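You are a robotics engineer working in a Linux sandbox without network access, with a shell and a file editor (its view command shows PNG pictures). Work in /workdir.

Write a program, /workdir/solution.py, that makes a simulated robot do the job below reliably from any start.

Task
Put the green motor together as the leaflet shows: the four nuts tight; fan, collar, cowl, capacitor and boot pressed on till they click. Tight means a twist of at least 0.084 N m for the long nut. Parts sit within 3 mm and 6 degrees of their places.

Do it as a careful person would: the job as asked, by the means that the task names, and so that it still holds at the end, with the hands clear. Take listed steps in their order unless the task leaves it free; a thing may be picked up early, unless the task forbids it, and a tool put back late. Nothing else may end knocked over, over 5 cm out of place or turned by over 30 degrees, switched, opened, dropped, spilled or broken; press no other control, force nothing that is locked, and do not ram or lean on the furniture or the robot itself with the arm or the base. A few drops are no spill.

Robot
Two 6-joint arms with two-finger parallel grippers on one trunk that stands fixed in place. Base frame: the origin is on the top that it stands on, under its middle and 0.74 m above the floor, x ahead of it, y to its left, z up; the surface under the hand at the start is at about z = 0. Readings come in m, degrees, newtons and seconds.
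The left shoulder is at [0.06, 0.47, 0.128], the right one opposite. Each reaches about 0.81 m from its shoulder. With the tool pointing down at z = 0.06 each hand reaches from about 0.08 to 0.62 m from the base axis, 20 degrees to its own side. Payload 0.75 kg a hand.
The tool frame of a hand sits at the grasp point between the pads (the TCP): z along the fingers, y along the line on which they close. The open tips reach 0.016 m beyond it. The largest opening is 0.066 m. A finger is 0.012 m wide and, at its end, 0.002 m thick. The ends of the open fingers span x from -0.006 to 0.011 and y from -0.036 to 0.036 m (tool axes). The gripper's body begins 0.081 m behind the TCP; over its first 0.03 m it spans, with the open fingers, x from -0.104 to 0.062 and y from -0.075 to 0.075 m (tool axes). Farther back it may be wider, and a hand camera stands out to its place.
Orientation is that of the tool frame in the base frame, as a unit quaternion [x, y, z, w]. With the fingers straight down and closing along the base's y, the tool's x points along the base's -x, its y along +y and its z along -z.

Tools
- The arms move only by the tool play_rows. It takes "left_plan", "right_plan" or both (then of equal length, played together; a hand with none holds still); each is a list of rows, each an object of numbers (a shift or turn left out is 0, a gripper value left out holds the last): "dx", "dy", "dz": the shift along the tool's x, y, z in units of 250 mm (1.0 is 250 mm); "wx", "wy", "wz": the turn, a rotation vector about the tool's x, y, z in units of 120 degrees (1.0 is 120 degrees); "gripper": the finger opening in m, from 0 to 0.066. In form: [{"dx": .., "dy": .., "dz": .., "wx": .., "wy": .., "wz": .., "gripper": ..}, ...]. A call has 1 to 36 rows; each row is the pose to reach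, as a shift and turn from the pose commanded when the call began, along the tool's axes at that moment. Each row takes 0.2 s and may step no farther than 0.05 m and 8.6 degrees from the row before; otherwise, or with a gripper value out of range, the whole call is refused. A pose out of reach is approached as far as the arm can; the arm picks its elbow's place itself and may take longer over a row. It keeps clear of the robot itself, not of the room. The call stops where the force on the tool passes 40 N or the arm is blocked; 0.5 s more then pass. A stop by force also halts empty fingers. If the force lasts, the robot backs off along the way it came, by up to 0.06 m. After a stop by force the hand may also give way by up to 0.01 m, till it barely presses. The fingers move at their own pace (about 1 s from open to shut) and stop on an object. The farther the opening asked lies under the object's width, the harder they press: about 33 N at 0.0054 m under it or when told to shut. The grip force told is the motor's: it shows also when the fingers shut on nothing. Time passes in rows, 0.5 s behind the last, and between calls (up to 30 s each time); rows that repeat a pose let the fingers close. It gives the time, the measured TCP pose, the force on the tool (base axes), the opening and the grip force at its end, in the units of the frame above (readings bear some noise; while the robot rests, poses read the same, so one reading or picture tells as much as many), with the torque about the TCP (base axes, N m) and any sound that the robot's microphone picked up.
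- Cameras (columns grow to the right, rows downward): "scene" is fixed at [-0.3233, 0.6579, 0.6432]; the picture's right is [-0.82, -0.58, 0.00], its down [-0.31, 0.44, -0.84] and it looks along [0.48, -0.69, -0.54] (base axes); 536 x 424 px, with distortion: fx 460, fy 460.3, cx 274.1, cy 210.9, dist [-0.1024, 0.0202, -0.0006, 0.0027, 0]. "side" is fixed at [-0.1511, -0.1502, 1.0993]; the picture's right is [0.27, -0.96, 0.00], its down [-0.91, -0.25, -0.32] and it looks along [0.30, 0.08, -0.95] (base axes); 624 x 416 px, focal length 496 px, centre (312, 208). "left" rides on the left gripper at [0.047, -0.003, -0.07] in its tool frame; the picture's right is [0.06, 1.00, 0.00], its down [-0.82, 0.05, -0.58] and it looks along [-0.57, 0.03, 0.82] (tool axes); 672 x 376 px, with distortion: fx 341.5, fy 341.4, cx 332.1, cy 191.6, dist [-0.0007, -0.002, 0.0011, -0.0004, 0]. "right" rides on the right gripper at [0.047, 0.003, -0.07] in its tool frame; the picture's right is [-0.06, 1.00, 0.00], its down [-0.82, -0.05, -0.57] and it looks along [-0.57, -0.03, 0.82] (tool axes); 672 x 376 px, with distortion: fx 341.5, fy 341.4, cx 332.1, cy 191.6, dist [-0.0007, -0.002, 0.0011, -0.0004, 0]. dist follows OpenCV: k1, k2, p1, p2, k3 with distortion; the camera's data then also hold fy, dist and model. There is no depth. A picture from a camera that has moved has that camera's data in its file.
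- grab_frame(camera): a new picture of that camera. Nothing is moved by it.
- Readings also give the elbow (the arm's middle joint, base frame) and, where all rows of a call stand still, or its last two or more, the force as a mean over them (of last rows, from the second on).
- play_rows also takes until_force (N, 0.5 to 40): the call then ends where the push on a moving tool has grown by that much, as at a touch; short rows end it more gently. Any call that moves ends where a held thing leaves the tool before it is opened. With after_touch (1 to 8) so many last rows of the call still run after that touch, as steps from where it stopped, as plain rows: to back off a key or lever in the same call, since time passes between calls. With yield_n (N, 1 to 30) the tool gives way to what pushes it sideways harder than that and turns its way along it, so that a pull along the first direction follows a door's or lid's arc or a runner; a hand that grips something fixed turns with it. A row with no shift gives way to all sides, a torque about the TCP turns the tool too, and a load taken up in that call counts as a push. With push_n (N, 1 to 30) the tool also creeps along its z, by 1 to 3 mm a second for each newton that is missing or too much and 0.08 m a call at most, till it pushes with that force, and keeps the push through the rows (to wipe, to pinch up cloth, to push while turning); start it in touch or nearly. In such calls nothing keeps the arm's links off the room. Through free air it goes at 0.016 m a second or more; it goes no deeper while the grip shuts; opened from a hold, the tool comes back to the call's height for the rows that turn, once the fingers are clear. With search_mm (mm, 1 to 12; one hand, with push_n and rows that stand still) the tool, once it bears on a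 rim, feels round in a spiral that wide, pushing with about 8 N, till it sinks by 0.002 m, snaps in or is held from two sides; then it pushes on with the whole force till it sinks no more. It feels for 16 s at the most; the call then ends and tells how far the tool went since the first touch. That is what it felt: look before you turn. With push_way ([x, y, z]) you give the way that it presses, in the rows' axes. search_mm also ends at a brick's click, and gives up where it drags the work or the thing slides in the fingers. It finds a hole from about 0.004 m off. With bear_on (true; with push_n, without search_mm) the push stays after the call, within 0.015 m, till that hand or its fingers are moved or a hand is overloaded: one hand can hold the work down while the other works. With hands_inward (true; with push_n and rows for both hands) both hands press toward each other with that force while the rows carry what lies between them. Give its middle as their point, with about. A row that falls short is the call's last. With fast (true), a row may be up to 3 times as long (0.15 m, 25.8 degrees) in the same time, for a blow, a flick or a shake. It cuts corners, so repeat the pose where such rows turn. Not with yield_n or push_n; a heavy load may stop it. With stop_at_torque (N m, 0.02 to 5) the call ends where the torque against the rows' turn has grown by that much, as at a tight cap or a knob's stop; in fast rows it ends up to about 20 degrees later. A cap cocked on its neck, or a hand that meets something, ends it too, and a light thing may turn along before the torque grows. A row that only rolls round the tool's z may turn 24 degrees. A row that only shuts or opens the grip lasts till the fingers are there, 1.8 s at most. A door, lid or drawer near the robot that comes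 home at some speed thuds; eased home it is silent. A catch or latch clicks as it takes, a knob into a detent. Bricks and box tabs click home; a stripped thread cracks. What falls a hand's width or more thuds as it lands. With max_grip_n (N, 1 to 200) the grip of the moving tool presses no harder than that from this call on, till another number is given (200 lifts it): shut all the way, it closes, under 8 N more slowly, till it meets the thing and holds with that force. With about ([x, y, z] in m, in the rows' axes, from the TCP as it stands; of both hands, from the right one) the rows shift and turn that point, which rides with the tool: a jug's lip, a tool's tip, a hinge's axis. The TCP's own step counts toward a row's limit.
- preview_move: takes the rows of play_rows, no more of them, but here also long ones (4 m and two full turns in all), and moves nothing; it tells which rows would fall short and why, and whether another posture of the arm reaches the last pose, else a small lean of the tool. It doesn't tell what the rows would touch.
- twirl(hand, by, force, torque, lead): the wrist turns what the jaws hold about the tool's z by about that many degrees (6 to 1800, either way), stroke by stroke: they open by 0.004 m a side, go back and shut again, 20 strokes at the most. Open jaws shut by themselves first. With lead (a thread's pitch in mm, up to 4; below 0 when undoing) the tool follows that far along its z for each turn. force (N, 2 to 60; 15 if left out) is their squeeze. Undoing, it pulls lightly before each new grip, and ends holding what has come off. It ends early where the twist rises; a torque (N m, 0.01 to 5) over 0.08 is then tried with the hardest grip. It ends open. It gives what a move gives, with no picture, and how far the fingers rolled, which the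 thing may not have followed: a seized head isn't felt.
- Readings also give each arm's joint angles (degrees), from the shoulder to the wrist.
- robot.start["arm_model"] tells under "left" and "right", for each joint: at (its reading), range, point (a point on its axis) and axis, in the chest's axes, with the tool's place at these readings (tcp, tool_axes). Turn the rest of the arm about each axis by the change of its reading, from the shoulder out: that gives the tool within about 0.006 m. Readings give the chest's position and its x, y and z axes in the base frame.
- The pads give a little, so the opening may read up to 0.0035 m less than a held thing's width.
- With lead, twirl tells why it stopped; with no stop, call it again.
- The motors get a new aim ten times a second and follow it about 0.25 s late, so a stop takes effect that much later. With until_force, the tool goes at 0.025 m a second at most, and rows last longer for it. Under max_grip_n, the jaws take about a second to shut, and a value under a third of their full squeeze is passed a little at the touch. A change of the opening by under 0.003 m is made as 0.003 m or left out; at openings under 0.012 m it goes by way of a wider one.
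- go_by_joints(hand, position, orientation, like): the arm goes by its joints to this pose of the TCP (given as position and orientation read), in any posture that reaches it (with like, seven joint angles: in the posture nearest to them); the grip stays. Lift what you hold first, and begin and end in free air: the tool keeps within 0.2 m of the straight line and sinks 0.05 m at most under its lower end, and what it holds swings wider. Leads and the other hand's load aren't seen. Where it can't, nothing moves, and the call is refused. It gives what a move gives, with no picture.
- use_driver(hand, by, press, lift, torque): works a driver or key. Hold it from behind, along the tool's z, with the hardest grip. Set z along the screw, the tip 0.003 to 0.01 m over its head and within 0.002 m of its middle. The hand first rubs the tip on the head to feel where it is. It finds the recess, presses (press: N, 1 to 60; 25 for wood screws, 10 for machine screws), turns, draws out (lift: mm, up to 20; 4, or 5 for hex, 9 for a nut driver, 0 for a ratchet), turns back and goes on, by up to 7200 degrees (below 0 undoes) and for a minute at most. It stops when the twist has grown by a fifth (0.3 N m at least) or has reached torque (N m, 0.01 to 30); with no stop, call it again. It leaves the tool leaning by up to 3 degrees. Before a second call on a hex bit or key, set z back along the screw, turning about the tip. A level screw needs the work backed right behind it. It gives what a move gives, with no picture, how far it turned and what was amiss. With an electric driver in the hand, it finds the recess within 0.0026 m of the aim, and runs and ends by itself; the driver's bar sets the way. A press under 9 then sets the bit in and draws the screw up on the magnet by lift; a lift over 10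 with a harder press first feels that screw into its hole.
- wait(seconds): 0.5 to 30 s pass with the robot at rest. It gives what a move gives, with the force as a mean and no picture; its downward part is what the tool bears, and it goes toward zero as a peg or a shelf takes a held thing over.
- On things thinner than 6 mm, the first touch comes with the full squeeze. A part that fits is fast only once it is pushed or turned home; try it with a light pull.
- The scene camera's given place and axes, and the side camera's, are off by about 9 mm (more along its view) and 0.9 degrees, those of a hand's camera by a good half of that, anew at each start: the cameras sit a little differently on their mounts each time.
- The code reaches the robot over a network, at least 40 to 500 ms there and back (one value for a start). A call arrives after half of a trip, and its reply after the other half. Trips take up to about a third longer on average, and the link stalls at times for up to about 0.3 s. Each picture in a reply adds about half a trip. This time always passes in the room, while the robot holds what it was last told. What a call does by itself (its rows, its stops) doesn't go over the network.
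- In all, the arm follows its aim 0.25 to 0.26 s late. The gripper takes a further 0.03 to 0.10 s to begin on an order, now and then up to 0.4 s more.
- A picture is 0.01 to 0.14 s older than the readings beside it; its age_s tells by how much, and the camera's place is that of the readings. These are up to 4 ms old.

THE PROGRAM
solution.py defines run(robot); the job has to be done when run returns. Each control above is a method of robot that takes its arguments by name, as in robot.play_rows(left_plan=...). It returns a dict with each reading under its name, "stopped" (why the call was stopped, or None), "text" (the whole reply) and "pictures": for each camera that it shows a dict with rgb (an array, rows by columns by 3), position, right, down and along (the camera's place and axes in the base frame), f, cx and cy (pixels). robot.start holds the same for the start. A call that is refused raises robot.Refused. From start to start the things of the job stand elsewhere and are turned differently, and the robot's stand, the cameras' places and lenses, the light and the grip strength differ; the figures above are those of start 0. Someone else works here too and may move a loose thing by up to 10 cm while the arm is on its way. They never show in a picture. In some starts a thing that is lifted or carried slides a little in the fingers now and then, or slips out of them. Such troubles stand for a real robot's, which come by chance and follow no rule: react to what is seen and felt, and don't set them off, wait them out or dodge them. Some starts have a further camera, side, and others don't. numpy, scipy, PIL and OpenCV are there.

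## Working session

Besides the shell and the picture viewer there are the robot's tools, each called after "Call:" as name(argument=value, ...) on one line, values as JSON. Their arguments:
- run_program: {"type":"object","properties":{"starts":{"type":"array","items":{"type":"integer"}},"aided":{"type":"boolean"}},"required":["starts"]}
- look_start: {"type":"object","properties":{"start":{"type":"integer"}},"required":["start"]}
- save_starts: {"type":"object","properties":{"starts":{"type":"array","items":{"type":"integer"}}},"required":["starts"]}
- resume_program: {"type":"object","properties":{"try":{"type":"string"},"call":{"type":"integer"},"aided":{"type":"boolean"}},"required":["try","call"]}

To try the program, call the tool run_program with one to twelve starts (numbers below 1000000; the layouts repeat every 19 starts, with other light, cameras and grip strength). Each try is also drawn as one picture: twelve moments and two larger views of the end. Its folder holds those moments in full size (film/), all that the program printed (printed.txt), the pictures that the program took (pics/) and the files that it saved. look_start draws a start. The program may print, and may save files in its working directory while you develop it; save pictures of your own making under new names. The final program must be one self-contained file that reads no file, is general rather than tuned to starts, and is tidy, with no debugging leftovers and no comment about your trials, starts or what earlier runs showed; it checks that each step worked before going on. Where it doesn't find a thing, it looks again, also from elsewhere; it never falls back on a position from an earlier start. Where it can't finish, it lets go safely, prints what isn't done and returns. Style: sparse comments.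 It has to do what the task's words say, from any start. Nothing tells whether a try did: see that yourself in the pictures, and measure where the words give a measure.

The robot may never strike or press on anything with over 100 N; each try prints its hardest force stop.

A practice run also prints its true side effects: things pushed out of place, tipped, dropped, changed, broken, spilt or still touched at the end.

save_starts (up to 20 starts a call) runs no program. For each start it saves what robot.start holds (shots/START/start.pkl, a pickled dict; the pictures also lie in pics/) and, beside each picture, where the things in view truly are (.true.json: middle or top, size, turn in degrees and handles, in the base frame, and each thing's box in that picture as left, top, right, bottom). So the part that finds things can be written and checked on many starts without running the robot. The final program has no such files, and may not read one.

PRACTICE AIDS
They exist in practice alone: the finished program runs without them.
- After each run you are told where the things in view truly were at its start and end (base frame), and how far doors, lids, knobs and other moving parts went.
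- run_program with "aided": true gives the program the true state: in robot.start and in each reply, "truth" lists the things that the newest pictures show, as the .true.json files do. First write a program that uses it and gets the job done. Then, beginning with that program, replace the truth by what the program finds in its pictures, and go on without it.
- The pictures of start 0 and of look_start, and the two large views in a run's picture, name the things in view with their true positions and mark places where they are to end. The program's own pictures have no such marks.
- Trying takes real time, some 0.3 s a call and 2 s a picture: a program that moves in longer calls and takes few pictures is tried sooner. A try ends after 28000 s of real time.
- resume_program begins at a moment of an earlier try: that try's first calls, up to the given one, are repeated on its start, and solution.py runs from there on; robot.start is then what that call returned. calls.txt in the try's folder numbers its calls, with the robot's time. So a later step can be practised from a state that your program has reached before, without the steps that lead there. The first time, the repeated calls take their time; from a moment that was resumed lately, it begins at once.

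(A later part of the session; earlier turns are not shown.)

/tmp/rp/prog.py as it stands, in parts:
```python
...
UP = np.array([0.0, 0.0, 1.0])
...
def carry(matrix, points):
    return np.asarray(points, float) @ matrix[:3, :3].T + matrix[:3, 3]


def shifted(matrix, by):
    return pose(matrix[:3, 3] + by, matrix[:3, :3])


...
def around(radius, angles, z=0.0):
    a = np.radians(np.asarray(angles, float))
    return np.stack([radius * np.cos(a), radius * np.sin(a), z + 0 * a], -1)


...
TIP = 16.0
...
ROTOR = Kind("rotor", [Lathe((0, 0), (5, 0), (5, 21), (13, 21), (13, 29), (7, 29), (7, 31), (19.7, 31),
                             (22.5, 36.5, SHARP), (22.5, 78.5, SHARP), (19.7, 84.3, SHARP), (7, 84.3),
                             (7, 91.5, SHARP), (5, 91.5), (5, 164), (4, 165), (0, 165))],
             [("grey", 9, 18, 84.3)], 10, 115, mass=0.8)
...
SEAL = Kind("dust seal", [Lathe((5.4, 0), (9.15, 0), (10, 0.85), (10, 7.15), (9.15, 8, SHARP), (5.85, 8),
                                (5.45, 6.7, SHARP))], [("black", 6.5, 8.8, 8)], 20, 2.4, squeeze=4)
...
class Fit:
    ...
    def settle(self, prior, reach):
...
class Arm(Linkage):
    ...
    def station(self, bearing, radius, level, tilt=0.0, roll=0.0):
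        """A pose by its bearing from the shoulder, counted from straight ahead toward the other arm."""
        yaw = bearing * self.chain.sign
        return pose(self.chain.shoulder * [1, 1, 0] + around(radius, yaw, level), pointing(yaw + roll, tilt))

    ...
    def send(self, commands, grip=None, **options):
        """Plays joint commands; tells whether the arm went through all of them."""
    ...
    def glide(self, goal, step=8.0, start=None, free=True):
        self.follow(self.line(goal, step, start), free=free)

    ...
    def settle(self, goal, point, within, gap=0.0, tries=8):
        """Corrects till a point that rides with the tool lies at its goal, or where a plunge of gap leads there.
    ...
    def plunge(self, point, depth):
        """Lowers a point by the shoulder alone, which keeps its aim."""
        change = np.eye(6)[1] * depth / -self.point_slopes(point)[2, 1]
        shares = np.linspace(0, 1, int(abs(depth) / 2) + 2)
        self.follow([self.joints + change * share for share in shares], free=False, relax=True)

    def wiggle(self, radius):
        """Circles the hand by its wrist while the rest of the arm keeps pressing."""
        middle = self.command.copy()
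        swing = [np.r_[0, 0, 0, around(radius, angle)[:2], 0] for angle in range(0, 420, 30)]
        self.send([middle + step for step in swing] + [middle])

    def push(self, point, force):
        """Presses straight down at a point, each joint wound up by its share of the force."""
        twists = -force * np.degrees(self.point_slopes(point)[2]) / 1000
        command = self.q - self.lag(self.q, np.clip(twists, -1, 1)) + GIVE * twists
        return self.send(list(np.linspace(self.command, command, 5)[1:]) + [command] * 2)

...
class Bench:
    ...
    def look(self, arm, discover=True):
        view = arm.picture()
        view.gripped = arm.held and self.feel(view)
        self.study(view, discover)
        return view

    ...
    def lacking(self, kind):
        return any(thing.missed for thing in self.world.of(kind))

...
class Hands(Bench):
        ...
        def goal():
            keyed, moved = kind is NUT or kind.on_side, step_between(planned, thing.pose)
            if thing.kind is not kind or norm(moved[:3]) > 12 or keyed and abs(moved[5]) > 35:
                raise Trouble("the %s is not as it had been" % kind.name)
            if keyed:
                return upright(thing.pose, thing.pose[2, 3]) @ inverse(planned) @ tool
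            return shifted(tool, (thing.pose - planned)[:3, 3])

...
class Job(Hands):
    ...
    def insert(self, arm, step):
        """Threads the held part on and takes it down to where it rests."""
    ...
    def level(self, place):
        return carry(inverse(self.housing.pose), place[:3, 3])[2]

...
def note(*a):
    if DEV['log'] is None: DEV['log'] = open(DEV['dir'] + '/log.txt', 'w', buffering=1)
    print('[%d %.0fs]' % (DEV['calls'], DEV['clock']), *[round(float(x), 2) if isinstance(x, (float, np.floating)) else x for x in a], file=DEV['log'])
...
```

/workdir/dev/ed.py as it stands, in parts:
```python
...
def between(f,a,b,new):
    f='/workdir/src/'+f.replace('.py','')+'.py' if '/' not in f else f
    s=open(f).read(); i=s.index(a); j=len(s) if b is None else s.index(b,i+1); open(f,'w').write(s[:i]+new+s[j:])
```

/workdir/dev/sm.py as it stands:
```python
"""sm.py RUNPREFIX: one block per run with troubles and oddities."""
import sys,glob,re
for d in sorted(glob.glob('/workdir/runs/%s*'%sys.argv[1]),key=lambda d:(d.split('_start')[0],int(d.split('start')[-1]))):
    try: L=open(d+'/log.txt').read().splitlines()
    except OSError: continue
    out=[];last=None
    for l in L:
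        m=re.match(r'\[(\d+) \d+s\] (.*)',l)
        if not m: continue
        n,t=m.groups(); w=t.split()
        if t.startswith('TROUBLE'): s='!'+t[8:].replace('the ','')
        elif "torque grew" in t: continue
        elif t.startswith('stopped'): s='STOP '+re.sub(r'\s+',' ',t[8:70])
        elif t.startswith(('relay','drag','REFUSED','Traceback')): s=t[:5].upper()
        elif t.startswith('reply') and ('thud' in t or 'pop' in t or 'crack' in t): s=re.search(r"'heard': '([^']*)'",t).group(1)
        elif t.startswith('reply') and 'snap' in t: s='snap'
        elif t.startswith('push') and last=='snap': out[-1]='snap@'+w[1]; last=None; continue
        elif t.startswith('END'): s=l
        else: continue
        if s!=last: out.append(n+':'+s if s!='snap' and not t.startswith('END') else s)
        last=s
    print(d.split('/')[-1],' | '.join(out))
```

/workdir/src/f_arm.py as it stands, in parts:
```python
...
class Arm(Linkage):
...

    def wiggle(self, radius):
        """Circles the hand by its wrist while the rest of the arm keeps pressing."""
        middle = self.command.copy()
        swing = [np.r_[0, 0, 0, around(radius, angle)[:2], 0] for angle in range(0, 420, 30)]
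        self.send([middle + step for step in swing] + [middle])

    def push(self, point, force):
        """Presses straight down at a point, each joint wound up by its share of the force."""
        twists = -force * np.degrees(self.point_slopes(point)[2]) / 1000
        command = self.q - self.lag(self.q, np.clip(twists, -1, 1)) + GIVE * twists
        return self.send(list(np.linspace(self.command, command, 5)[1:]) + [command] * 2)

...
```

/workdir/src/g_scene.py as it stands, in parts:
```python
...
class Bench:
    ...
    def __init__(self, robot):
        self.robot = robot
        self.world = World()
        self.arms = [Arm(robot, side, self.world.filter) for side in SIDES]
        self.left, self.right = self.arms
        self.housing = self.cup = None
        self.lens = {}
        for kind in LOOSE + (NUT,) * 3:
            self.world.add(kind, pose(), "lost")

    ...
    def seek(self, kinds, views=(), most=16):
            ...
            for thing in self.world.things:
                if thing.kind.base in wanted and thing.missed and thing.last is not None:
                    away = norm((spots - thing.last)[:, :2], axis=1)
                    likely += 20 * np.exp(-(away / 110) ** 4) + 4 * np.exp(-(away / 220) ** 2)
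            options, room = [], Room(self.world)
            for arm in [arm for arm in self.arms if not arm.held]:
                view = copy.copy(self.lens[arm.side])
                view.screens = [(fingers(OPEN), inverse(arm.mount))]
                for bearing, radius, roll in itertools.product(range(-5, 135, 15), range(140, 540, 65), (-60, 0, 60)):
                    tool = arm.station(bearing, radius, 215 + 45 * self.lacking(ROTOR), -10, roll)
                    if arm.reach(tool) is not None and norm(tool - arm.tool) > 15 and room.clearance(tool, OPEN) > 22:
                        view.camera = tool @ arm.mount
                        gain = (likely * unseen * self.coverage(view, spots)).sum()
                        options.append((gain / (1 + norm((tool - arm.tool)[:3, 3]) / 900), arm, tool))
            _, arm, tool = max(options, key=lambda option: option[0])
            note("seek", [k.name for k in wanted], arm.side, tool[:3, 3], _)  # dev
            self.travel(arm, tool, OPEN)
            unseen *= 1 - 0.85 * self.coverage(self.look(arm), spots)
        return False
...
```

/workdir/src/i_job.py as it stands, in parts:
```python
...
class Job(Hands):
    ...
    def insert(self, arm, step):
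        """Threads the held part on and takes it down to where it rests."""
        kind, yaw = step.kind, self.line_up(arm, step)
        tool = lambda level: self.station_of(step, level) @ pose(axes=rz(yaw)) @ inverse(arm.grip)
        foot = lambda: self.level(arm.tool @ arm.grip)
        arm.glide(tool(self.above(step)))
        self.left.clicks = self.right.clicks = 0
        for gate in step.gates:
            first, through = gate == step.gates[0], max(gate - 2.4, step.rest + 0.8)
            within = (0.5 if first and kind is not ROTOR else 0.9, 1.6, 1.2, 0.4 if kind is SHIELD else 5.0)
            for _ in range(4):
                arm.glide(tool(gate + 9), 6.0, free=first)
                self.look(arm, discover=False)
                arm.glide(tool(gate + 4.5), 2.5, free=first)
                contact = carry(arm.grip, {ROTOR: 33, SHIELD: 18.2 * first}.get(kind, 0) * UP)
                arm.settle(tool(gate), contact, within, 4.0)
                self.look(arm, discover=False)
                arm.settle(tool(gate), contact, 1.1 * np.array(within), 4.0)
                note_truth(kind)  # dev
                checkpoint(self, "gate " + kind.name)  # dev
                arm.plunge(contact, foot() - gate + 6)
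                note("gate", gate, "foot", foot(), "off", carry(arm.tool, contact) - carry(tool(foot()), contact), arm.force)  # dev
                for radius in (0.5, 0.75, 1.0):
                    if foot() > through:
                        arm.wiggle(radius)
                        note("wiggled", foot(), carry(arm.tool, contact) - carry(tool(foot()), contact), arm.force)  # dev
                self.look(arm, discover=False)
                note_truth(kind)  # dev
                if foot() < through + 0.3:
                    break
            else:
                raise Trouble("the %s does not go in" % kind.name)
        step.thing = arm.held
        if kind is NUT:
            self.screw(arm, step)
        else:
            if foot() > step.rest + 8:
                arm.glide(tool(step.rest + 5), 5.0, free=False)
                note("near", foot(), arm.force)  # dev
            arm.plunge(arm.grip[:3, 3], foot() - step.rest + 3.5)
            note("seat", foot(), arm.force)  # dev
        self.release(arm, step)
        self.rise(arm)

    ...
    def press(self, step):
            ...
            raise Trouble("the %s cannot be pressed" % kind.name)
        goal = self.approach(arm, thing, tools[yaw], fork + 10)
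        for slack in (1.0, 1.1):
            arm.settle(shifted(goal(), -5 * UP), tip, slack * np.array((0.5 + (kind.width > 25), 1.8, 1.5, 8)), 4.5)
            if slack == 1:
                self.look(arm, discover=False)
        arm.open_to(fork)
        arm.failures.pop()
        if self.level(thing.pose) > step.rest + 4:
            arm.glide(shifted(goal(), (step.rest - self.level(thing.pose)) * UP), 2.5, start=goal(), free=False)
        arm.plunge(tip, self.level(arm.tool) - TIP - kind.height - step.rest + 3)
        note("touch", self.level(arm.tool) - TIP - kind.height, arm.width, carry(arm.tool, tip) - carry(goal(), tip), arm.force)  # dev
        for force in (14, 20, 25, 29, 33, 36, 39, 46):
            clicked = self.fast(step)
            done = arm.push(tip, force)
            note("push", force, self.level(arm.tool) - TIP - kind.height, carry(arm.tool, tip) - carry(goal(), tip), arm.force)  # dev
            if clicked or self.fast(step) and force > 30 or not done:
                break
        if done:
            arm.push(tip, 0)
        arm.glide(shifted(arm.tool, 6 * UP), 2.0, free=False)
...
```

```bash
cd /workdir; export OMP_NUM_THREADS=1 OPENBLAS_NUM_THREADS=1; python - <<'E'
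import sys; sys.path.insert(0,'dev'); from ed import *
sub('i_job','''                arm.settle(tool(gate), contact, within, 4.0)
                self.look(arm, discover=False)
                arm.settle(tool(gate), contact, 1.1 * np.array(within), 4.0)
''','''                arm.settle(tool(gate - 2), contact, within, 6.0)
                self.look(arm, discover=False)
                arm.settle(tool(gate - 2), contact, 1.1 * np.array(within), 6.0)
''')
sub('i_job','''                for radius in (0.5, 0.75, 1.0):
                    if foot() > through:
                        arm.wiggle(radius)
                        note("wiggled", foot(), carry(arm.tool, contact) - carry(tool(foot()), contact), arm.force)  # dev
''','''                arm.wiggle(lambda: foot() > through)
''')
sub('i_job','''        """Threads the held part on and takes it down to where it rests."""''','''        """Threads the held part on and takes it down to where it rests.

        The soft seal would be stripped out of the fingers, so it is let go once it is on the shaft.
        """''')
sub('i_job','''        else:
            if foot() > step.rest + 8:''','''        elif kind is not SEAL:
            if foot() > step.rest + 8:''')
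between('i_job','''        if self.level(thing.pose) > step.rest + 4:
            arm.glide(shifted(goal()''','''        for force in (14''','''        foot, seen = lambda: self.level(arm.tool) - TIP - kind.height, self.level(thing.pose)
        if seen > step.rest + 4:
            tool, first = lambda level: shifted(goal(), (level - seen - 5) * UP), max(seen - 11, step.rest)
            arm.glide(tool(first), 2.5, start=goal(), free=False)
            note("fork", first, foot(), arm.force)  # dev
            arm.wiggle(lambda: foot() > first + 4)
            if first > step.rest + 5:
                arm.glide(tool(step.rest + 5), 2.5, start=tool(first), free=False)
        arm.plunge(tip, foot() - step.rest + 3)
        note("touch", foot(), arm.width, carry(arm.tool, tip) - carry(goal(), tip), arm.force)  # dev
''')
between('f_arm','''    def wiggle(''','''    def push(''','''    def wiggle(self, stuck):
        """Circles the hand by its wrist, ever wider while it is stuck; the rest of the arm keeps pressing."""
        middle = self.command.copy()
        for radius in (0.5, 0.75, 1.0):
            if stuck():
                self.send([middle + np.r_[0, 0, 0, around(radius, angle)[:2], 0] for angle in range(0, 420, 30)] + [middle])
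                note("wiggled", radius, self.tool[:3, 3], self.force)  # dev

''')
sub('g_scene','''                for bearing, radius, roll in itertools.product(range(-5, 135, 15), range(140, 540, 65), (-60, 0, 60)):
                    tool = arm.station(bearing, radius, 215 + 45 * self.lacking(ROTOR), -10, roll)
''','''                grid = itertools.product(range(-5, 135, 15), range(140, 540, 65), (-60, 0, 60))
                for bearing, radius, roll in list(grid) + self.random.uniform(-1, 1, 3) * (7, 30, 25):
                    tool = arm.station(bearing, radius, 215 + 45 * self.lacking(ROTOR), -10, roll)
''')
sub('g_scene','''        self.lens = {}
''','''        self.lens, self.random = {}, np.random.default_rng(0)
''')
E
grep -n "wiggle" src/*.py; cat dev/build.py
```

```text
src/f_arm.py:178:    def wiggle(self, stuck):
src/f_arm.py:184:                note("wiggled", radius, self.tool[:3, 3], self.force)  # dev
src/i_job.py:159:                arm.wiggle(lambda: foot() > through)
src/i_job.py:246:            arm.wiggle(lambda: foot() > first + 4)
import glob,sys,re
final='final' in sys.argv
src=''.join(open(f).read() for f in sorted(glob.glob('/workdir/src/[a-y]_*.py')))
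if final:
    src=''.join(l for l in src.splitlines(True) if not l.rstrip().endswith('# dev'))
else:
    opts=dict(a.split('=',1) for a in sys.argv[1:] if '=' in a)
    src+='\n\nOPTS=%r\n'%opts+open('/workdir/src/z_dev.py').read()
    if 'exp' in opts: src+='\n'+open('/workdir/dev/'+opts['exp']).read()
compile(src,'solution.py','exec')
open('/workdir/solution.py','w').write(src)
print(len(src.splitlines()),'lines','final' if final else 'dev')
```

```bash
cd /workdir; export OMP_NUM_THREADS=1 OPENBLAS_NUM_THREADS=1; ls shots | tr '\n' ' '; timeout 550 python dev/fake.py 6 2>&1 | tail -5; python dev/build.py skip=nut stop=fan
```

```text
0 1 10 11 12 13 14 15 16 17 18 2 3 4 5 6 7 8 9 The motor is put together.
6 calls 439 sim 556 cpu 32 roto:L10/0.9 slin:L30/11.1 bear:L20/6.3 end:L10/3.5 nut:L0/3.7 nut:L0/4.8 nut:L0/3.9 RELAY nut:R0/3.9 dust:R0/3.8 spac:R0/3.1 fan:R0/1.9 coll:R0/3.0 cowl:R0/0.8 capa:R20/2.2 boot:R0/3.7
2599 lines dev
```

Call:
run_program(starts=[62,72,73,74,75,76,77,78,79,80,81,82], aided=true)

```text
start 62: the program ran to its end; ended at 555 s after 350 calls; force stops 0; side effects: none; picture: runs/031_start62/film.png
truly, at the start (base frame, m): cleaned rotor middle [0.18, 0.155, 0.091], turned -90.0 degrees; white grease slinger middle [0.046, 0.09, 0.004], turned -101.0 degrees; sealed motor bearing middle [-0.008, 0.145, 0.004], turned -72.0 degrees; green end shield middle [0.167, 0.254, 0.012], turned -95.0 degrees; black dust seal middle [-0.025, -0.084, 0.004], turned -82.0 degrees; brass spacer middle [0.046, -0.126, 0.004], turned -56.0 degrees; long nut middle [0.047, 0.185, 0.007], turned -104.0 degrees; long nut middle [-0.042, 0.241, 0.007], turned -57.0 degrees; long nut middle [-0.077, 0.132, 0.007], turned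 -118.0 degrees; long nut middle [0.008, 0.247, 0.007], turned -63.0 degrees; yellow cooling fan middle [0.153, -0.151, 0.011], turned -91.0 degrees; red fan collar middle [0.007, -0.242, 0.005], turned -119.0 degrees; black fan cowl middle [0.211, -0.339, 0.034], turned -58.0 degrees; white motor capacitor middle [0.176, -0.227, 0.028], turned -103.0 degrees; blue capacitor boot middle [0.103, -0.236, 0.008], turned -60.0 degrees; stripped grey stator middle [0.51, 0.44, 0.024], turned -70.0 degrees
truly, at the end (base frame, m): cleaned rotor middle [0.14, -0.02, 0.097], turned -100.0 degrees; white grease slinger middle [0.14, -0.019, 0.11], turned -112.0 degrees; sealed motor bearing middle [0.14, -0.02, 0.118], turned -23.0 degrees; green end shield middle [0.14, -0.02, 0.118], turned -90.0 degrees; black dust seal middle [0.14, -0.02, 0.134], turned -5.0 degrees; brass spacer middle [0.14, -0.02, 0.142], turned -69.0 degrees; long nut middle [0.047, 0.185, 0.007], turned -104.0 degrees; long nut middle [-0.042, 0.241, 0.007], turned -57.0 degrees; long nut middle [-0.077, 0.132, 0.007], turned -118.0 degrees; long nut middle [0.008, 0.247, 0.007], turned -63.0 degrees; yellow cooling fan middle [0.153, -0.151, 0.011], turned -91.0 degrees; red fan collar middle [0.007, -0.242, 0.005], turned -119.0 degrees; black fan cowl middle [0.211, -0.339, 0.034], turned -58.0 degrees; white motor capacitor middle [0.176, -0.227, 0.028], turned -103.0 degrees; blue capacitor boot middle [0.103, -0.236, 0.008], turned -60.0 degrees; motor leaflet middle [0.412, 0.025, 0.133], turned -103.0 degrees

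start 72: the program ran to its end; ended at 560 s after 297 calls; force stops 0; side effects: none; picture: runs/031_start72/film.png
truly, at the start (base frame, m): cleaned rotor middle [0.23, 0.105, 0.091], turned -90.0 degrees; white grease slinger middle [0.105, 0.054, 0.004], turned -102.0 degrees; sealed motor bearing middle [-0.012, 0.092, 0.004], turned -88.0 degrees; green end shield middle [0.21, 0.266, 0.012], turned -54.0 degrees; black dust seal middle [0.06, -0.167, 0.004], turned -79.0 degrees; brass spacer middle [-0.002, -0.273, 0.004], turned -58.0 degrees; long nut middle [0.003, 0.168, 0.007], turned -91.0 degrees; long nut middle [0.028, 0.108, 0.007], turned -94.0 degrees; long nut middle [0.052, 0.188, 0.007], turned -77.0 degrees; long nut middle [0.118, 0.293, 0.007], turned -67.0 degrees; yellow cooling fan middle [0.207, -0.283, 0.011], turned -100.0 degrees; red fan collar middle [0.109, -0.334, 0.005], turned -113.0 degrees; black fan cowl middle [0.343, -0.33, 0.034], turned -65.0 degrees; white motor capacitor middle [0.287, -0.218, 0.028], turned -58.0 degrees; blue capacitor boot middle [0.227, -0.394, 0.008], turned -92.0 degrees; motor leaflet middle [0.461, 0.064, 0.133], turned -103.0 degrees
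truly, at the end (base frame, m): cleaned rotor middle [0.19, -0.07, 0.097], turned -90.0 degrees; white grease slinger middle [0.19, -0.07, 0.11], turned -83.0 degrees; green end shield middle [0.19, -0.07, 0.118], turned -90.0 degrees; black dust seal middle [0.19, -0.07, 0.134], turned -92.0 degrees; brass spacer middle [0.19, -0.07, 0.142], turned -100.0 degrees; long nut middle [0.003, 0.168, 0.007], turned -91.0 degrees; long nut middle [0.028, 0.108, 0.007], turned -94.0 degrees; long nut middle [0.052, 0.188, 0.007], turned -77.0 degrees; long nut middle [0.118, 0.293, 0.007], turned -67.0 degrees; yellow cooling fan middle [0.207, -0.283, 0.011], turned -100.0 degrees; red fan collar middle [0.109, -0.334, 0.005], turned -113.0 degrees; black fan cowl middle [0.343, -0.33, 0.034], turned -65.0 degrees; white motor capacitor middle [0.287, -0.218, 0.028], turned -58.0 degrees; blue capacitor boot middle [0.227, -0.394, 0.008], turned -92.0 degrees; motor leaflet middle [0.461, 0.064, 0.133], turned -103.0 degrees; scrap tray middle [0.22, 0.6, 0.013], turned -90.0 degrees

start 73: the program ran to its end; ended at 512 s after 303 calls; force stops 0; side effects: none; picture: runs/031_start73/film.png
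truly, at the start (base frame, m): cleaned rotor middle [0.18, 0.155, 0.091], turned -90.0 degrees; white grease slinger middle [0.124, 0.13, 0.004], turned -101.0 degrees; sealed motor bearing middle [-0.056, 0.087, 0.004], turned -105.0 degrees; green end shield middle [0.249, 0.272, 0.012], turned -102.0 degrees; black dust seal middle [-0.04, -0.155, 0.004], turned -83.0 degrees; brass spacer middle [0.002, -0.22, 0.004], turned -91.0 degrees; long nut middle [0.012, 0.142, 0.007], turned -80.0 degrees; long nut middle [-0.042, 0.266, 0.007], turned -98.0 degrees; long nut middle [0.061, 0.226, 0.007], turned -56.0 degrees; long nut middle [0.049, 0.309, 0.007], turned -121.0 degrees; yellow cooling fan middle [0.084, -0.159, 0.011], turned -104.0 degrees; red fan collar middle [-0.049, -0.21, 0.005], turned -100.0 degrees; black fan cowl middle [0.194, -0.325, 0.034], turned -100.0 degrees; white motor capacitor middle [0.236, -0.085, 0.028], turned -86.0 degrees; blue capacitor boot middle [0.098, -0.246, 0.008], turned -105.0 degrees; stripped grey stator middle [0.51, 0.44, 0.024], turned -70.0 degrees
truly, at the end (base frame, m): cleaned rotor middle [0.14, -0.02, 0.097], turned -100.0 degrees; white grease slinger middle [0.14, -0.02, 0.11], turned -11.0 degrees; sealed motor bearing middle [0.14, -0.02, 0.118], turned 124.0 degrees; green end shield middle [0.14, -0.02, 0.118], turned -90.0 degrees; black dust seal middle [0.14, -0.02, 0.134], turned -112.0 degrees; brass spacer middle [0.14, -0.02, 0.142], turned -129.0 degrees; long nut middle [0.012, 0.142, 0.007], turned -80.0 degrees; long nut middle [-0.042, 0.266, 0.007], turned -98.0 degrees; long nut middle [0.061, 0.226, 0.007], turned -56.0 degrees; long nut middle [0.049, 0.309, 0.007], turned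 -121.0 degrees; yellow cooling fan middle [0.084, -0.159, 0.011], turned -104.0 degrees; red fan collar middle [-0.049, -0.21, 0.005], turned -100.0 degrees; black fan cowl middle [0.194, -0.325, 0.034], turned -100.0 degrees; white motor capacitor middle [0.236, -0.085, 0.028], turned -86.0 degrees; blue capacitor boot middle [0.098, -0.246, 0.008], turned -105.0 degrees; motor leaflet middle [0.391, -0.066, 0.133], turned -97.0 degrees

start 74: the program ran to its end; ended at 397 s after 297 calls; force stops 0; side effects: none; picture: runs/031_start74/film.png
truly, at the start (base frame, m): cleaned rotor middle [0.18, 0.155, 0.091], turned -90.0 degrees; white grease slinger middle [0.114, 0.089, 0.004], turned -102.0 degrees; sealed motor bearing middle [-0.067, 0.136, 0.004], turned -97.0 degrees; green end shield middle [0.141, 0.293, 0.012], turned -87.0 degrees; black dust seal middle [-0.017, -0.218, 0.004], turned -101.0 degrees; brass spacer middle [0.068, -0.267, 0.004], turned -107.0 degrees; long nut middle [0.106, 0.185, 0.007], turned -75.0 degrees; long nut middle [0.073, 0.183, 0.007], turned -75.0 degrees; long nut middle [0.003, 0.122, 0.007], turned -70.0 degrees; long nut middle [-0.007, 0.251, 0.007], turned -107.0 degrees; yellow cooling fan middle [0.216, -0.19, 0.011], turned -94.0 degrees; red fan collar middle [-0.057, -0.224, 0.005], turned -117.0 degrees; black fan cowl middle [0.304, -0.329, 0.034], turned -52.0 degrees; white motor capacitor middle [0.168, -0.263, 0.028], turned -78.0 degrees; blue capacitor boot middle [0.059, -0.175, 0.008], turned -103.0 degrees; winding wire coil middle [0.5, -0.4, 0.009], turned -70.0 degrees
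truly, at the end (base frame, m): cleaned rotor middle [0.14, -0.02, 0.097], turned -98.0 degrees; sealed motor bearing middle [0.14, -0.02, 0.118], turned -66.0 degrees; green end shield middle [0.14, -0.02, 0.118], turned -90.0 degrees; black dust seal middle [0.14, -0.02, 0.134], turned 159.0 degrees; brass spacer middle [0.14, -0.02, 0.142], turned -116.0 degrees; long nut middle [0.106, 0.185, 0.007], turned -75.0 degrees; long nut middle [0.073, 0.183, 0.007], turned -75.0 degrees; long nut middle [0.003, 0.122, 0.007], turned -70.0 degrees; long nut middle [-0.007, 0.251, 0.007], turned -107.0 degrees; yellow cooling fan middle [0.216, -0.19, 0.011], turned -94.0 degrees; red fan collar middle [-0.057, -0.224, 0.005], turned -117.0 degrees; black fan cowl middle [0.304, -0.329, 0.034], turned -52.0 degrees; white motor capacitor middle [0.168, -0.263, 0.028], turned -78.0 degrees; blue capacitor boot middle [0.059, -0.175, 0.008], turned -103.0 degrees; motor leaflet middle [0.394, 0.042, 0.133], turned -97.0 degrees; stripped grey stator middle [0.51, 0.44, 0.024], turned -70.0 degrees

start 75: the program ran to its end; ended at 521 s after 291 calls; force stops 0; side effects: none; picture: runs/031_start75/film.png
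truly, at the start (base frame, m): cleaned rotor middle [0.18, 0.155, 0.091], turned -90.0 degrees; white grease slinger middle [-0.06, 0.075, 0.004], turned -106.0 degrees; sealed motor bearing middle [0.005, 0.144, 0.004], turned -61.0 degrees; green end shield middle [0.162, 0.283, 0.012], turned -56.0 degrees; black dust seal middle [-0.043, -0.141, 0.004], turned -90.0 degrees; brass spacer middle [-0.03, -0.209, 0.004], turned -89.0 degrees; long nut middle [0.048, 0.251, 0.007], turned -90.0 degrees; long nut middle [-0.046, 0.241, 0.007], turned -76.0 degrees; long nut middle [-0.052, 0.204, 0.007], turned -105.0 degrees; long nut middle [-0.008, 0.284, 0.007], turned -90.0 degrees; yellow cooling fan middle [0.073, -0.217, 0.011], turned -97.0 degrees; red fan collar middle [-0.029, -0.279, 0.005], turned -121.0 degrees; black fan cowl middle [0.309, -0.289, 0.034], turned -62.0 degrees; white motor capacitor middle [0.189, -0.161, 0.028], turned -68.0 degrees; blue capacitor boot middle [0.069, -0.32, 0.008], turned -103.0 degrees; stripped grey stator middle [0.51, 0.44, 0.024], turned -70.0 degrees
truly, at the end (base frame, m): cleaned rotor middle [0.14, -0.02, 0.097], turned -99.0 degrees; white grease slinger middle [0.14, -0.02, 0.11], turned 135.0 degrees; sealed motor bearing middle [0.14, -0.02, 0.118], turned -3.0 degrees; green end shield middle [0.14, -0.02, 0.118], turned -90.0 degrees; black dust seal middle [0.14, -0.02, 0.134], turned -155.0 degrees; brass spacer middle [0.14, -0.02, 0.142], turned -123.0 degrees; long nut middle [0.048, 0.251, 0.007], turned -90.0 degrees; long nut middle [-0.046, 0.241, 0.007], turned -76.0 degrees; long nut middle [-0.052, 0.204, 0.007], turned -105.0 degrees; long nut middle [-0.008, 0.284, 0.007], turned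 -90.0 degrees; yellow cooling fan middle [0.073, -0.217, 0.011], turned -97.0 degrees; red fan collar middle [-0.029, -0.279, 0.005], turned -121.0 degrees; black fan cowl middle [0.309, -0.289, 0.034], turned -62.0 degrees; white motor capacitor middle [0.189, -0.161, 0.028], turned -68.0 degrees; blue capacitor boot middle [0.069, -0.32, 0.008], turned -103.0 degrees; motor leaflet middle [0.422, 0.041, 0.133], turned -84.0 degrees

start 76: the program ran to its end; ended at 440 s after 334 calls; force stops 0; side effects: none; picture: runs/031_start76/film.png
truly, at the start (base frame, m): cleaned rotor middle [0.18, 0.155, 0.091], turned -90.0 degrees; white grease slinger middle [0.033, 0.115, 0.004], turned -114.0 degrees; sealed motor bearing middle [0.105, 0.096, 0.004], turned -101.0 degrees; green end shield middle [0.226, 0.321, 0.012], turned -85.0 degrees; black dust seal middle [-0.016, -0.101, 0.004], turned -105.0 degrees; brass spacer middle [-0.076, -0.132, 0.004], turned -65.0 degrees; long nut middle [0.143, 0.234, 0.007], turned -99.0 degrees; long nut middle [0.044, 0.288, 0.007], turned -93.0 degrees; long nut middle [-0.03, 0.096, 0.007], turned -67.0 degrees; long nut middle [0.091, 0.324, 0.007], turned -66.0 degrees; yellow cooling fan middle [0.087, -0.143, 0.011], turned -81.0 degrees; red fan collar middle [0.011, -0.345, 0.005], turned -126.0 degrees; black fan cowl middle [0.232, -0.315, 0.034], turned -112.0 degrees; white motor capacitor middle [0.208, -0.155, 0.028], turned -60.0 degrees; blue capacitor boot middle [0.083, -0.271, 0.008], turned -61.0 degrees; stripped grey stator middle [0.51, 0.44, 0.024], turned -70.0 degrees
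truly, at the end (base frame, m): cleaned rotor middle [0.14, -0.02, 0.097], turned -100.0 degrees; white grease slinger middle [0.14, -0.02, 0.11], turned -134.0 degrees; sealed motor bearing middle [0.14, -0.02, 0.118], turned -132.0 degrees; green end shield middle [0.14, -0.02, 0.118], turned 0.0 degrees; black dust seal middle [0.14, -0.02, 0.134], turned 75.0 degrees; brass spacer middle [0.14, -0.02, 0.142], turned -95.0 degrees; long nut middle [0.143, 0.234, 0.007], turned -99.0 degrees; long nut middle [0.044, 0.288, 0.007], turned -93.0 degrees; long nut middle [-0.03, 0.096, 0.007], turned -67.0 degrees; long nut middle [0.091, 0.324, 0.007], turned -66.0 degrees; yellow cooling fan middle [0.087, -0.143, 0.011], turned -81.0 degrees; red fan collar middle [0.011, -0.345, 0.005], turned -126.0 degrees; black fan cowl middle [0.232, -0.315, 0.034], turned -112.0 degrees; white motor capacitor middle [0.208, -0.155, 0.028], turned -60.0 degrees; blue capacitor boot middle [0.083, -0.271, 0.008], turned -61.0 degrees; motor leaflet middle [0.401, 0.007, 0.133], turned -82.0 degrees

start 77: the program ran to its end; ended at 595 s after 332 calls; force stops 0; side effects: none; picture: runs/031_start77/film.png
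truly, at the start (base frame, m): cleaned rotor middle [0.18, 0.155, 0.091], turned -90.0 degrees; white grease slinger middle [0.148, 0.079, 0.004], turned -64.0 degrees; sealed motor bearing middle [-0.071, 0.076, 0.004], turned -93.0 degrees; green end shield middle [0.238, 0.256, 0.012], turned -88.0 degrees; black dust seal middle [0.014, -0.246, 0.004], turned -95.0 degrees; brass spacer middle [-0.022, -0.286, 0.004], turned -115.0 degrees; long nut middle [0.16, 0.233, 0.007], turned -52.0 degrees; long nut middle [-0.032, 0.155, 0.007], turned -63.0 degrees; long nut middle [0.122, 0.126, 0.007], turned -110.0 degrees; long nut middle [0.128, 0.164, 0.007], turned -124.0 degrees; yellow cooling fan middle [0.027, -0.11, 0.011], turned -96.0 degrees; red fan collar middle [0.079, -0.176, 0.005], turned -93.0 degrees; black fan cowl middle [0.207, -0.363, 0.034], turned -65.0 degrees; white motor capacitor middle [0.171, -0.179, 0.028], turned -71.0 degrees; blue capacitor boot middle [0.07, -0.266, 0.008], turned -118.0 degrees; stripped grey stator middle [0.51, 0.44, 0.024], turned -70.0 degrees
truly, at the end (base frame, m): cleaned rotor middle [0.14, -0.02, 0.097], turned -95.0 degrees; white grease slinger middle [0.14, -0.02, 0.11], turned -65.0 degrees; sealed motor bearing middle [0.14, -0.02, 0.118], turned 148.0 degrees; green end shield middle [0.14, -0.02, 0.118], turned -90.0 degrees; black dust seal middle [0.14, -0.02, 0.134], turned -135.0 degrees; brass spacer middle [0.14, -0.02, 0.142], turned -146.0 degrees; long nut middle [0.16, 0.233, 0.007], turned -52.0 degrees; long nut middle [-0.032, 0.155, 0.007], turned -63.0 degrees; long nut middle [0.122, 0.126, 0.007], turned -110.0 degrees; long nut middle [0.128, 0.164, 0.007], turned -124.0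 degrees; yellow cooling fan middle [0.027, -0.11, 0.011], turned -96.0 degrees; red fan collar middle [0.079, -0.176, 0.005], turned -93.0 degrees; black fan cowl middle [0.207, -0.363, 0.034], turned -65.0 degrees; white motor capacitor middle [0.171, -0.179, 0.028], turned -71.0 degrees; blue capacitor boot middle [0.07, -0.266, 0.008], turned -118.0 degrees; motor leaflet middle [0.375, -0.058, 0.133], turned -86.0 degrees

start 78: the program ran to its end; ended at 413 s after 296 calls; force stops 0; side effects: none; picture: runs/031_start78/film.png
truly, at the start (base frame, m): cleaned rotor middle [0.23, 0.155, 0.091], turned -90.0 degrees; white grease slinger middle [0.106, 0.034, 0.004], turned -86.0 degrees; sealed motor bearing middle [0.103, 0.094, 0.004], turned -84.0 degrees; green end shield middle [0.221, 0.268, 0.012], turned -81.0 degrees; black dust seal middle [0.177, -0.233, 0.004], turned -78.0 degrees; brass spacer middle [0.018, -0.136, 0.004], turned -104.0 degrees; long nut middle [0.034, 0.141, 0.007], turned -75.0 degrees; long nut middle [0.018, 0.251, 0.007], turned -108.0 degrees; long nut middle [0.091, 0.189, 0.007], turned -101.0 degrees; long nut middle [0.172, 0.347, 0.007], turned -96.0 degrees; yellow cooling fan middle [0.149, -0.137, 0.011], turned -84.0 degrees; red fan collar middle [0.113, -0.282, 0.005], turned -97.0 degrees; black fan cowl middle [0.342, -0.289, 0.034], turned -79.0 degrees; white motor capacitor middle [0.227, -0.17, 0.028], turned -97.0 degrees; blue capacitor boot middle [0.199, -0.335, 0.008], turned -118.0 degrees; stripped grey stator middle [0.56, 0.44, 0.024], turned -70.0 degrees
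truly, at the end (base frame, m): cleaned rotor middle [0.19, -0.02, 0.097], turned -111.0 degrees; white grease slinger middle [0.19, -0.019, 0.11], turned -67.0 degrees; sealed motor bearing middle [0.19, -0.02, 0.118], turned -105.0 degrees; green end shield middle [0.19, -0.02, 0.118], turned -90.0 degrees; black dust seal middle [0.19, -0.02, 0.134], turned -80.0 degrees; brass spacer middle [0.19, -0.02, 0.142], turned -84.0 degrees; long nut middle [0.034, 0.141, 0.007], turned -75.0 degrees; long nut middle [0.018, 0.251, 0.007], turned -108.0 degrees; long nut middle [0.091, 0.189, 0.007], turned -101.0 degrees; long nut middle [0.172, 0.347, 0.007], turned -96.0 degrees; yellow cooling fan middle [0.149, -0.137, 0.011], turned -84.0 degrees; red fan collar middle [0.113, -0.282, 0.005], turned -97.0 degrees; black fan cowl middle [0.342, -0.289, 0.034], turned -79.0 degrees; white motor capacitor middle [0.227, -0.17, 0.028], turned -97.0 degrees; blue capacitor boot middle [0.199, -0.335, 0.008], turned -118.0 degrees; motor leaflet middle [0.413, 0.052, 0.133], turned -85.0 degrees

start 79: the program ran to its end; ended at 466 s after 306 calls; force stops 0; side effects: none; picture: runs/031_start79/film.png
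truly, at the start (base frame, m): cleaned rotor middle [0.23, 0.155, 0.091], turned -90.0 degrees; white grease slinger middle [0.132, 0.089, 0.004], turned -59.0 degrees; sealed motor bearing middle [0.047, 0.075, 0.004], turned -68.0 degrees; green end shield middle [0.325, 0.285, 0.012], turned -113.0 degrees; black dust seal middle [0.131, -0.221, 0.004], turned -89.0 degrees; brass spacer middle [0.176, -0.25, 0.004], turned -58.0 degrees; long nut middle [0.005, 0.161, 0.007], turned -99.0 degrees; long nut middle [0.018, 0.293, 0.007], turned -61.0 degrees; long nut middle [0.184, 0.101, 0.007], turned -71.0 degrees; long nut middle [0.174, 0.224, 0.007], turned -73.0 degrees; yellow cooling fan middle [0.133, -0.13, 0.011], turned -94.0 degrees; red fan collar middle [0.022, -0.28, 0.005], turned -98.0 degrees; black fan cowl middle [0.292, -0.288, 0.034], turned -96.0 degrees; white motor capacitor middle [0.249, -0.13, 0.028], turned -66.0 degrees; blue capacitor boot middle [0.156, -0.332, 0.008], turned -87.0 degrees; stripped grey stator middle [0.56, 0.44, 0.024], turned -70.0 degrees
truly, at the end (base frame, m): cleaned rotor middle [0.19, -0.02, 0.097], turned -111.0 degrees; white grease slinger middle [0.19, -0.02, 0.11], turned 41.0 degrees; sealed motor bearing middle [0.19, -0.02, 0.118], turned -18.0 degrees; green end shield middle [0.19, -0.02, 0.118], turned 180.0 degrees; black dust seal middle [0.19, -0.02, 0.134], turned -91.0 degrees; brass spacer middle [0.19, -0.02, 0.142], turned -39.0 degrees; long nut middle [0.005, 0.161, 0.007], turned -99.0 degrees; long nut middle [0.018, 0.293, 0.007], turned -61.0 degrees; long nut middle [0.184, 0.101, 0.007], turned -71.0 degrees; long nut middle [0.174, 0.224, 0.007], turned -73.0 degrees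; yellow cooling fan middle [0.133, -0.13, 0.011], turned -94.0 degrees; red fan collar middle [0.022, -0.28, 0.005], turned -98.0 degrees; black fan cowl middle [0.292, -0.288, 0.034], turned -96.0 degrees; white motor capacitor middle [0.249, -0.13, 0.028], turned -66.0 degrees; blue capacitor boot middle [0.156, -0.332, 0.008], turned -87.0 degrees; motor leaflet middle [0.468, -0.057, 0.133], turned -90.0 degrees

start 80: the program ran to its end; ended at 528 s after 271 calls; force stops 0; side effects: none; picture: runs/031_start80/film.png
truly, at the start (base frame, m): cleaned rotor middle [0.18, 0.155, 0.091], turned -90.0 degrees; white grease slinger middle [0.077, 0.16, 0.004], turned -106.0 degrees; sealed motor bearing middle [0.085, 0.07, 0.004], turned -60.0 degrees; green end shield middle [0.212, 0.298, 0.012], turned -78.0 degrees; black dust seal middle [-0.005, -0.127, 0.004], turned -87.0 degrees; brass spacer middle [-0.039, -0.182, 0.004], turned -109.0 degrees; long nut middle [0.014, 0.186, 0.007], turned -84.0 degrees; long nut middle [0.189, 0.215, 0.007], turned -98.0 degrees; long nut middle [0.02, 0.142, 0.007], turned -94.0 degrees; long nut middle [0.035, 0.304, 0.007], turned -57.0 degrees; yellow cooling fan middle [0.183, -0.175, 0.011], turned -81.0 degrees; red fan collar middle [0.053, -0.292, 0.005], turned -88.0 degrees; black fan cowl middle [0.261, -0.328, 0.034], turned -119.0 degrees; white motor capacitor middle [0.292, -0.179, 0.028], turned -89.0 degrees; blue capacitor boot middle [0.071, -0.231, 0.008], turned -53.0 degrees; stripped grey stator middle [0.51, 0.44, 0.024], turned -70.0 degrees
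truly, at the end (base frame, m): cleaned rotor middle [0.14, -0.02, 0.097], turned -98.0 degrees; white grease slinger middle [0.14, -0.02, 0.11], turned -95.0 degrees; sealed motor bearing middle [0.14, -0.02, 0.118], turned -51.0 degrees; green end shield middle [0.14, -0.02, 0.118], turned -90.0 degrees; black dust seal middle [0.14, -0.02, 0.134], turned -111.0 degrees; brass spacer middle [0.14, -0.02, 0.142], turned -140.0 degrees; long nut middle [0.014, 0.186, 0.007], turned -84.0 degrees; long nut middle [0.189, 0.215, 0.007], turned -98.0 degrees; long nut middle [0.02, 0.142, 0.007], turned -94.0 degrees; long nut middle [0.035, 0.304, 0.007], turned -57.0 degrees; yellow cooling fan middle [0.183, -0.175, 0.011], turned -81.0 degrees; red fan collar middle [0.053, -0.292, 0.005], turned -88.0 degrees; black fan cowl middle [0.261, -0.328, 0.034], turned -119.0 degrees; white motor capacitor middle [0.292, -0.179, 0.028], turned -89.0 degrees; blue capacitor boot middle [0.071, -0.231, 0.008], turned -53.0 degrees; motor leaflet middle [0.443, -0.007, 0.133], turned -92.0 degrees

start 81: the program ran to its end; ended at 405 s after 296 calls; force stops 0; side effects: none; picture: runs/031_start81/film.png
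truly, at the start (base frame, m): cleaned rotor middle [0.18, 0.155, 0.091], turned -90.0 degrees; white grease slinger middle [0.046, 0.09, 0.004], turned -101.0 degrees; sealed motor bearing middle [-0.008, 0.145, 0.004], turned -72.0 degrees; green end shield middle [0.167, 0.254, 0.012], turned -95.0 degrees; black dust seal middle [-0.025, -0.084, 0.004], turned -82.0 degrees; brass spacer middle [0.046, -0.126, 0.004], turned -56.0 degrees; long nut middle [0.047, 0.185, 0.007], turned -104.0 degrees; long nut middle [-0.042, 0.241, 0.007], turned -57.0 degrees; long nut middle [-0.077, 0.132, 0.007], turned -118.0 degrees; long nut middle [0.008, 0.247, 0.007], turned -63.0 degrees; yellow cooling fan middle [0.153, -0.151, 0.011], turned -91.0 degrees; red fan collar middle [0.007, -0.242, 0.005], turned -119.0 degrees; black fan cowl middle [0.211, -0.339, 0.034], turned -58.0 degrees; white motor capacitor middle [0.176, -0.227, 0.028], turned -103.0 degrees; blue capacitor boot middle [0.103, -0.236, 0.008], turned -60.0 degrees; stripped grey stator middle [0.51, 0.44, 0.024], turned -70.0 degrees
truly, at the end (base frame, m): cleaned rotor middle [0.14, -0.02, 0.097], turned -100.0 degrees; white grease slinger middle [0.14, -0.02, 0.11], turned -111.0 degrees; sealed motor bearing middle [0.14, -0.02, 0.118], turned -22.0 degrees; green end shield middle [0.14, -0.02, 0.118], turned -90.0 degrees; black dust seal middle [0.14, -0.019, 0.134], turned -66.0 degrees; brass spacer middle [0.14, -0.02, 0.142], turned -68.0 degrees; long nut middle [0.047, 0.185, 0.007], turned -104.0 degrees; long nut middle [-0.042, 0.241, 0.007], turned -57.0 degrees; long nut middle [-0.077, 0.132, 0.007], turned -118.0 degrees; long nut middle [0.008, 0.247, 0.007],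 turned -63.0 degrees; yellow cooling fan middle [0.153, -0.151, 0.011], turned -91.0 degrees; red fan collar middle [0.007, -0.242, 0.005], turned -119.0 degrees; black fan cowl middle [0.211, -0.339, 0.034], turned -58.0 degrees; white motor capacitor middle [0.176, -0.227, 0.028], turned -103.0 degrees; blue capacitor boot middle [0.103, -0.236, 0.008], turned -60.0 degrees; motor leaflet middle [0.412, 0.025, 0.133], turned -103.0 degrees

start 82: the program ran to its end; ended at 664 s after 882 calls; force stops 0; side effects: none; picture: runs/031_start82/film.png
truly, at the start (base frame, m): cleaned rotor middle [0.23, 0.155, 0.091], turned -90.0 degrees; white grease slinger middle [0.086, 0.028, 0.004], turned -81.0 degrees; sealed motor bearing middle [0.178, 0.095, 0.004], turned -102.0 degrees; green end shield middle [0.202, 0.315, 0.012], turned -96.0 degrees; black dust seal middle [0.026, -0.167, 0.004], turned -130.0 degrees; brass spacer middle [0.135, -0.207, 0.004], turned -56.0 degrees; long nut middle [0.04, 0.087, 0.007], turned -77.0 degrees; long nut middle [0.056, 0.172, 0.007], turned -97.0 degrees; long nut middle [0.019, 0.173, 0.007], turned -126.0 degrees; long nut middle [0.102, 0.206, 0.007], turned -74.0 degrees; yellow cooling fan middle [0.264, -0.229, 0.011], turned -108.0 degrees; red fan collar middle [0.187, -0.215, 0.005], turned -79.0 degrees; black fan cowl middle [0.241, -0.36, 0.034], turned -53.0 degrees; white motor capacitor middle [0.124, -0.131, 0.028], turned -116.0 degrees; blue capacitor boot middle [0.139, -0.3, 0.008], turned -115.0 degrees; motor leaflet middle [0.436, -0.05, 0.133], turned -88.0 degrees
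truly, at the end (base frame, m): cleaned rotor middle [0.19, -0.02, 0.097], turned -104.0 degrees; white grease slinger middle [0.19, -0.02, 0.11], turned -70.0 degrees; sealed motor bearing middle [0.19, -0.02, 0.118], turned -36.0 degrees; green end shield middle [0.19, -0.02, 0.118], turned -90.0 degrees; black dust seal middle [0.19, -0.02, 0.134], turned -26.0 degrees; brass spacer middle [0.19, -0.02, 0.142], turned -66.0 degrees; long nut middle [0.04, 0.087, 0.007], turned -77.0 degrees; long nut middle [0.056, 0.172, 0.007], turned -97.0 degrees; long nut middle [0.019, 0.173, 0.007], turned -126.0 degrees; long nut middle [0.102, 0.206, 0.007], turned -74.0 degrees; yellow cooling fan middle [0.264, -0.229, 0.011], turned -108.0 degrees; red fan collar middle [0.187, -0.215, 0.005], turned -79.0 degrees; black fan cowl middle [0.241, -0.36, 0.034], turned -53.0 degrees; white motor capacitor middle [0.124, -0.131, 0.028], turned -116.0 degrees; blue capacitor boot middle [0.139, -0.3, 0.008], turned -115.0 degrees; motor leaflet middle [0.436, -0.05, 0.133], turned -88.0 degrees
```

```bash
cd /workdir; python dev/sm.py 031; for f in runs/031_*; do echo "$(basename $f): $(awk '/===== dust seal/{on=1} /===== spacer/{on=0} on' $f/log.txt | grep -E "plan dust|truth black|gate 179|wiggled|fork|touch|TROUBLE" | head -12 | sed -E 's/^\[[0-9]+ [0-9]+s\]//; s/ +/ /g; s/truth black dust seal//; s/plan dust seal (left|right) [0-9.]+ \[[^]]*\] (tilt -?[0-9]+)\.?[0-9]* .*/\2/; s/ z / /; s/yaw -?[0-9.]+ //; s/gate 179.0 //; s/\[0\.([0-9]+), 0\.([0-9]+)\]/\1-\2/; s/\[ /[/g; s/ \]/]/g; s/(touch) ([0-9.]+) .*/\1 \2/' | tr '\n' '|' | cut -c1-300)"; done
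```

```text
031_start62 227:STOP right stopped in row 1 (right hand): the held thing left the t | 235:!dust seal has slipped out of fingers  | 258:STOP right stopped in row 1 (right hand): the held thing left the t | 350:STOP by option | [350 555s] END cpu 145 real 2050
031_start72 160:STOP left stopped in row 5 (left hand): the held thing left the too | 160:!end shield has slipped out of fingers  | 229:!dust seal has slipped out of fingers  | 297:STOP by option | [297 560s] END cpu 151 real 1928
031_start73 199:STOP right stopped in row 1 (right hand): the held thing left the t | 262:!spacer was not where it had been  | 303:STOP by option | [303 511s] END cpu 125 real 1895
031_start74 297:STOP by option | [297 397s] END cpu 111 real 1565
031_start75 203:STOP right stopped in row 1 (right hand): the held thing left the t | 291:STOP by option | [291 521s] END cpu 151 real 1897
031_start76 334:STOP by option | [334 439s] END cpu 108 real 1658
031_start77 185:!end shield was not where it had been  | 332:STOP by option | [332 595s] END cpu 144 real 2070
031_start78 103:DRAG  | 296:STOP by option | [296 413s] END cpu 134 real 1625
031_start79 181:!end shield was not where it had been  | 306:STOP by option | [306 466s] END cpu 110 real 1742
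031_start80 189:STOP right stopped in row 1 (right hand): the held thing left the t | 271:STOP by option | [271 527s] END cpu 115 real 1840
031_start81 296:STOP by option | [296 405s] END cpu 130 real 1655
031_start82 329:DRAG  | 330:STOP left stopped in row 12 (left hand): the held thing left the to | 331:!left hand was stopped on its way  | 634:DRAG  | 785:!dust seal has slipped out of fingers  | 882:STOP by option | [882 664s] END cpu 207 real 2319
031_start62:  tilt 27| TROUBLE the dust seal has slipped out of the fingers | tilt 28|  [139, -20, 190] 186-194 tilt 1 | foot 173.79 off [-0.09 0.1 -0.24] [-1.9 -1.3 1.]|  [139, -18, 180] 172-187 tilt 19 |  [140, -19, 179] 171-187 tilt 21 | fork 166.92 176.13 [1.6 4.3 7.]| wiggled 0.5 [139.93 -18.93 197.55] [-0.
031_start72:  tilt 0| TROUBLE the dust seal has slipped out of the fingers | tilt 0|  [189, -72, 188] 184-192 tilt 0 | foot 173.59 off [0.62 0.57 -0.28] [-0.1 -1.5 -0.6]|  [190, -70, 178] 174-182 tilt 1 |  [190, -70, 134] 13-138 tilt 0 |
031_start73:  tilt 10|  [139, -20, 188] 184-192 tilt 0 | foot 175.66 off [0.18 1.17 -0.79] [0.6 -2. 1.1]|  [140, -19, 181] 175-186 tilt 7 |  [140, -19, 178] 17-186 tilt 16 | fork 164.32 173.25 [-0.2 2.8 6.5]| wiggled 0.5 [133.27 -15.99 191.04] [0.3 1.2 0.2]| touch 130.23|  [140, -20, 134] 13-138 tilt 0 |
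031_start74:  tilt 0|  [140, -22, 189] 185-193 tilt 1 | foot 172.59 off [0.05 1.4 -0.69] [-0.3 -1. 0.7]|  [140, -19, 179] 174-184 tilt 4 |  [140, -20, 134] 13-138 tilt 0 |
031_start75:  tilt 0|  [140, -20, 189] 185-194 tilt 1 | foot 175.03 off [-0.4 1.21 -0.68] [-0.5 -2.3 0.1]|  [140, -19, 181] 176-186 tilt 5 |  [140, -19, 178] 171-185 tilt 16 | fork 163.98 171.96 [0.4 1.1 1.4]| wiggled 0.5 [144.9 -19.18 192.46] [0.8 -0.3 0.9]| wiggled 0.75 [144.93 -19.37 192.06] [0.7 -0.9 0.2]| w
031_start76:  tilt 9|  [140, -20, 189] 185-193 tilt 1 | foot 174.76 off [0.23 0.46 -0.38] [0. -3.4 1.]|  [140, -20, 180] 175-184 tilt 2 |  [140, -20, 134] 13-138 tilt 0 |
031_start77:  tilt 0|  [140, -21, 189] 184-193 tilt 1 | foot 174.79 off [0.39 1.7 -0.93] [0.1 -3.1 0.3]|  [140, -19, 180] 174-187 tilt 9 |  [140, -19, 179] 17-187 tilt 20 | fork 166.56 176.79 [0.4 3.2 8.6]| wiggled 0.5 [137.01 -17.15 196.08] [-0.4 -1.9 0.6]| wiggled 0.75 [136.81 -17.68 196.09] [0.1 -0.7 -0.3]| w
031_start78:  tilt 0|  [189, -21, 190] 186-194 tilt 0 | foot 172.78 off [0.61 1.27 -0.41] [-0.1 -1.6 -0.3]|  [190, -20, 179] 174-183 tilt 1 |  [190, -20, 134] 13-138 tilt 0 |
031_start79:  tilt 0|  [189, -23, 187] 182-191 tilt 0 | foot 172.96 off [0.63 0.22 -0.51] [-1.7 -2.2 0.]|  [191, -20, 181] 177-185 tilt 2 |  [190, -20, 134] 13-138 tilt 0 |
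031_start80:  tilt 19|  [139, -21, 189] 185-193 tilt 1 | foot 175.66 off [0.46 0.51 -0.24] [-1.2 -2.8 1.3]|  [140, -20, 181] 176-186 tilt 4 |  [140, -20, 177] 171-183 tilt 11 | fork 163.23 162.34 [-0.3 4.6 0.3]| touch 130.49|  [140, -20, 134] 13-138 tilt 0 |
031_start81:  tilt 39|  [139, -21, 187] 183-192 tilt 1 | foot 174.24 off [-0.27 0.76 -0.67] [-0.3 -1.1 -0.2]|  [139, -20, 180] 174-185 tilt 7 |  [140, -20, 134] 13-138 tilt 0 |
031_start82:  tilt 0| TROUBLE the dust seal has slipped out of the fingers | tilt 0|  [189, -21, 189] 185-193 tilt 179 | foot 172.69 off [-0.33 -0.32 -0.56] [-0.2 -4.4 -0.4]|  [189, -21, 181] 174-188 tilt 165 |  [189, -21, 179] 171-187 tilt 158 | fork 165.0 176.69 [1.9 2.6 6.8]| wiggled 0.5 [184.47 -17.65 198.01
```

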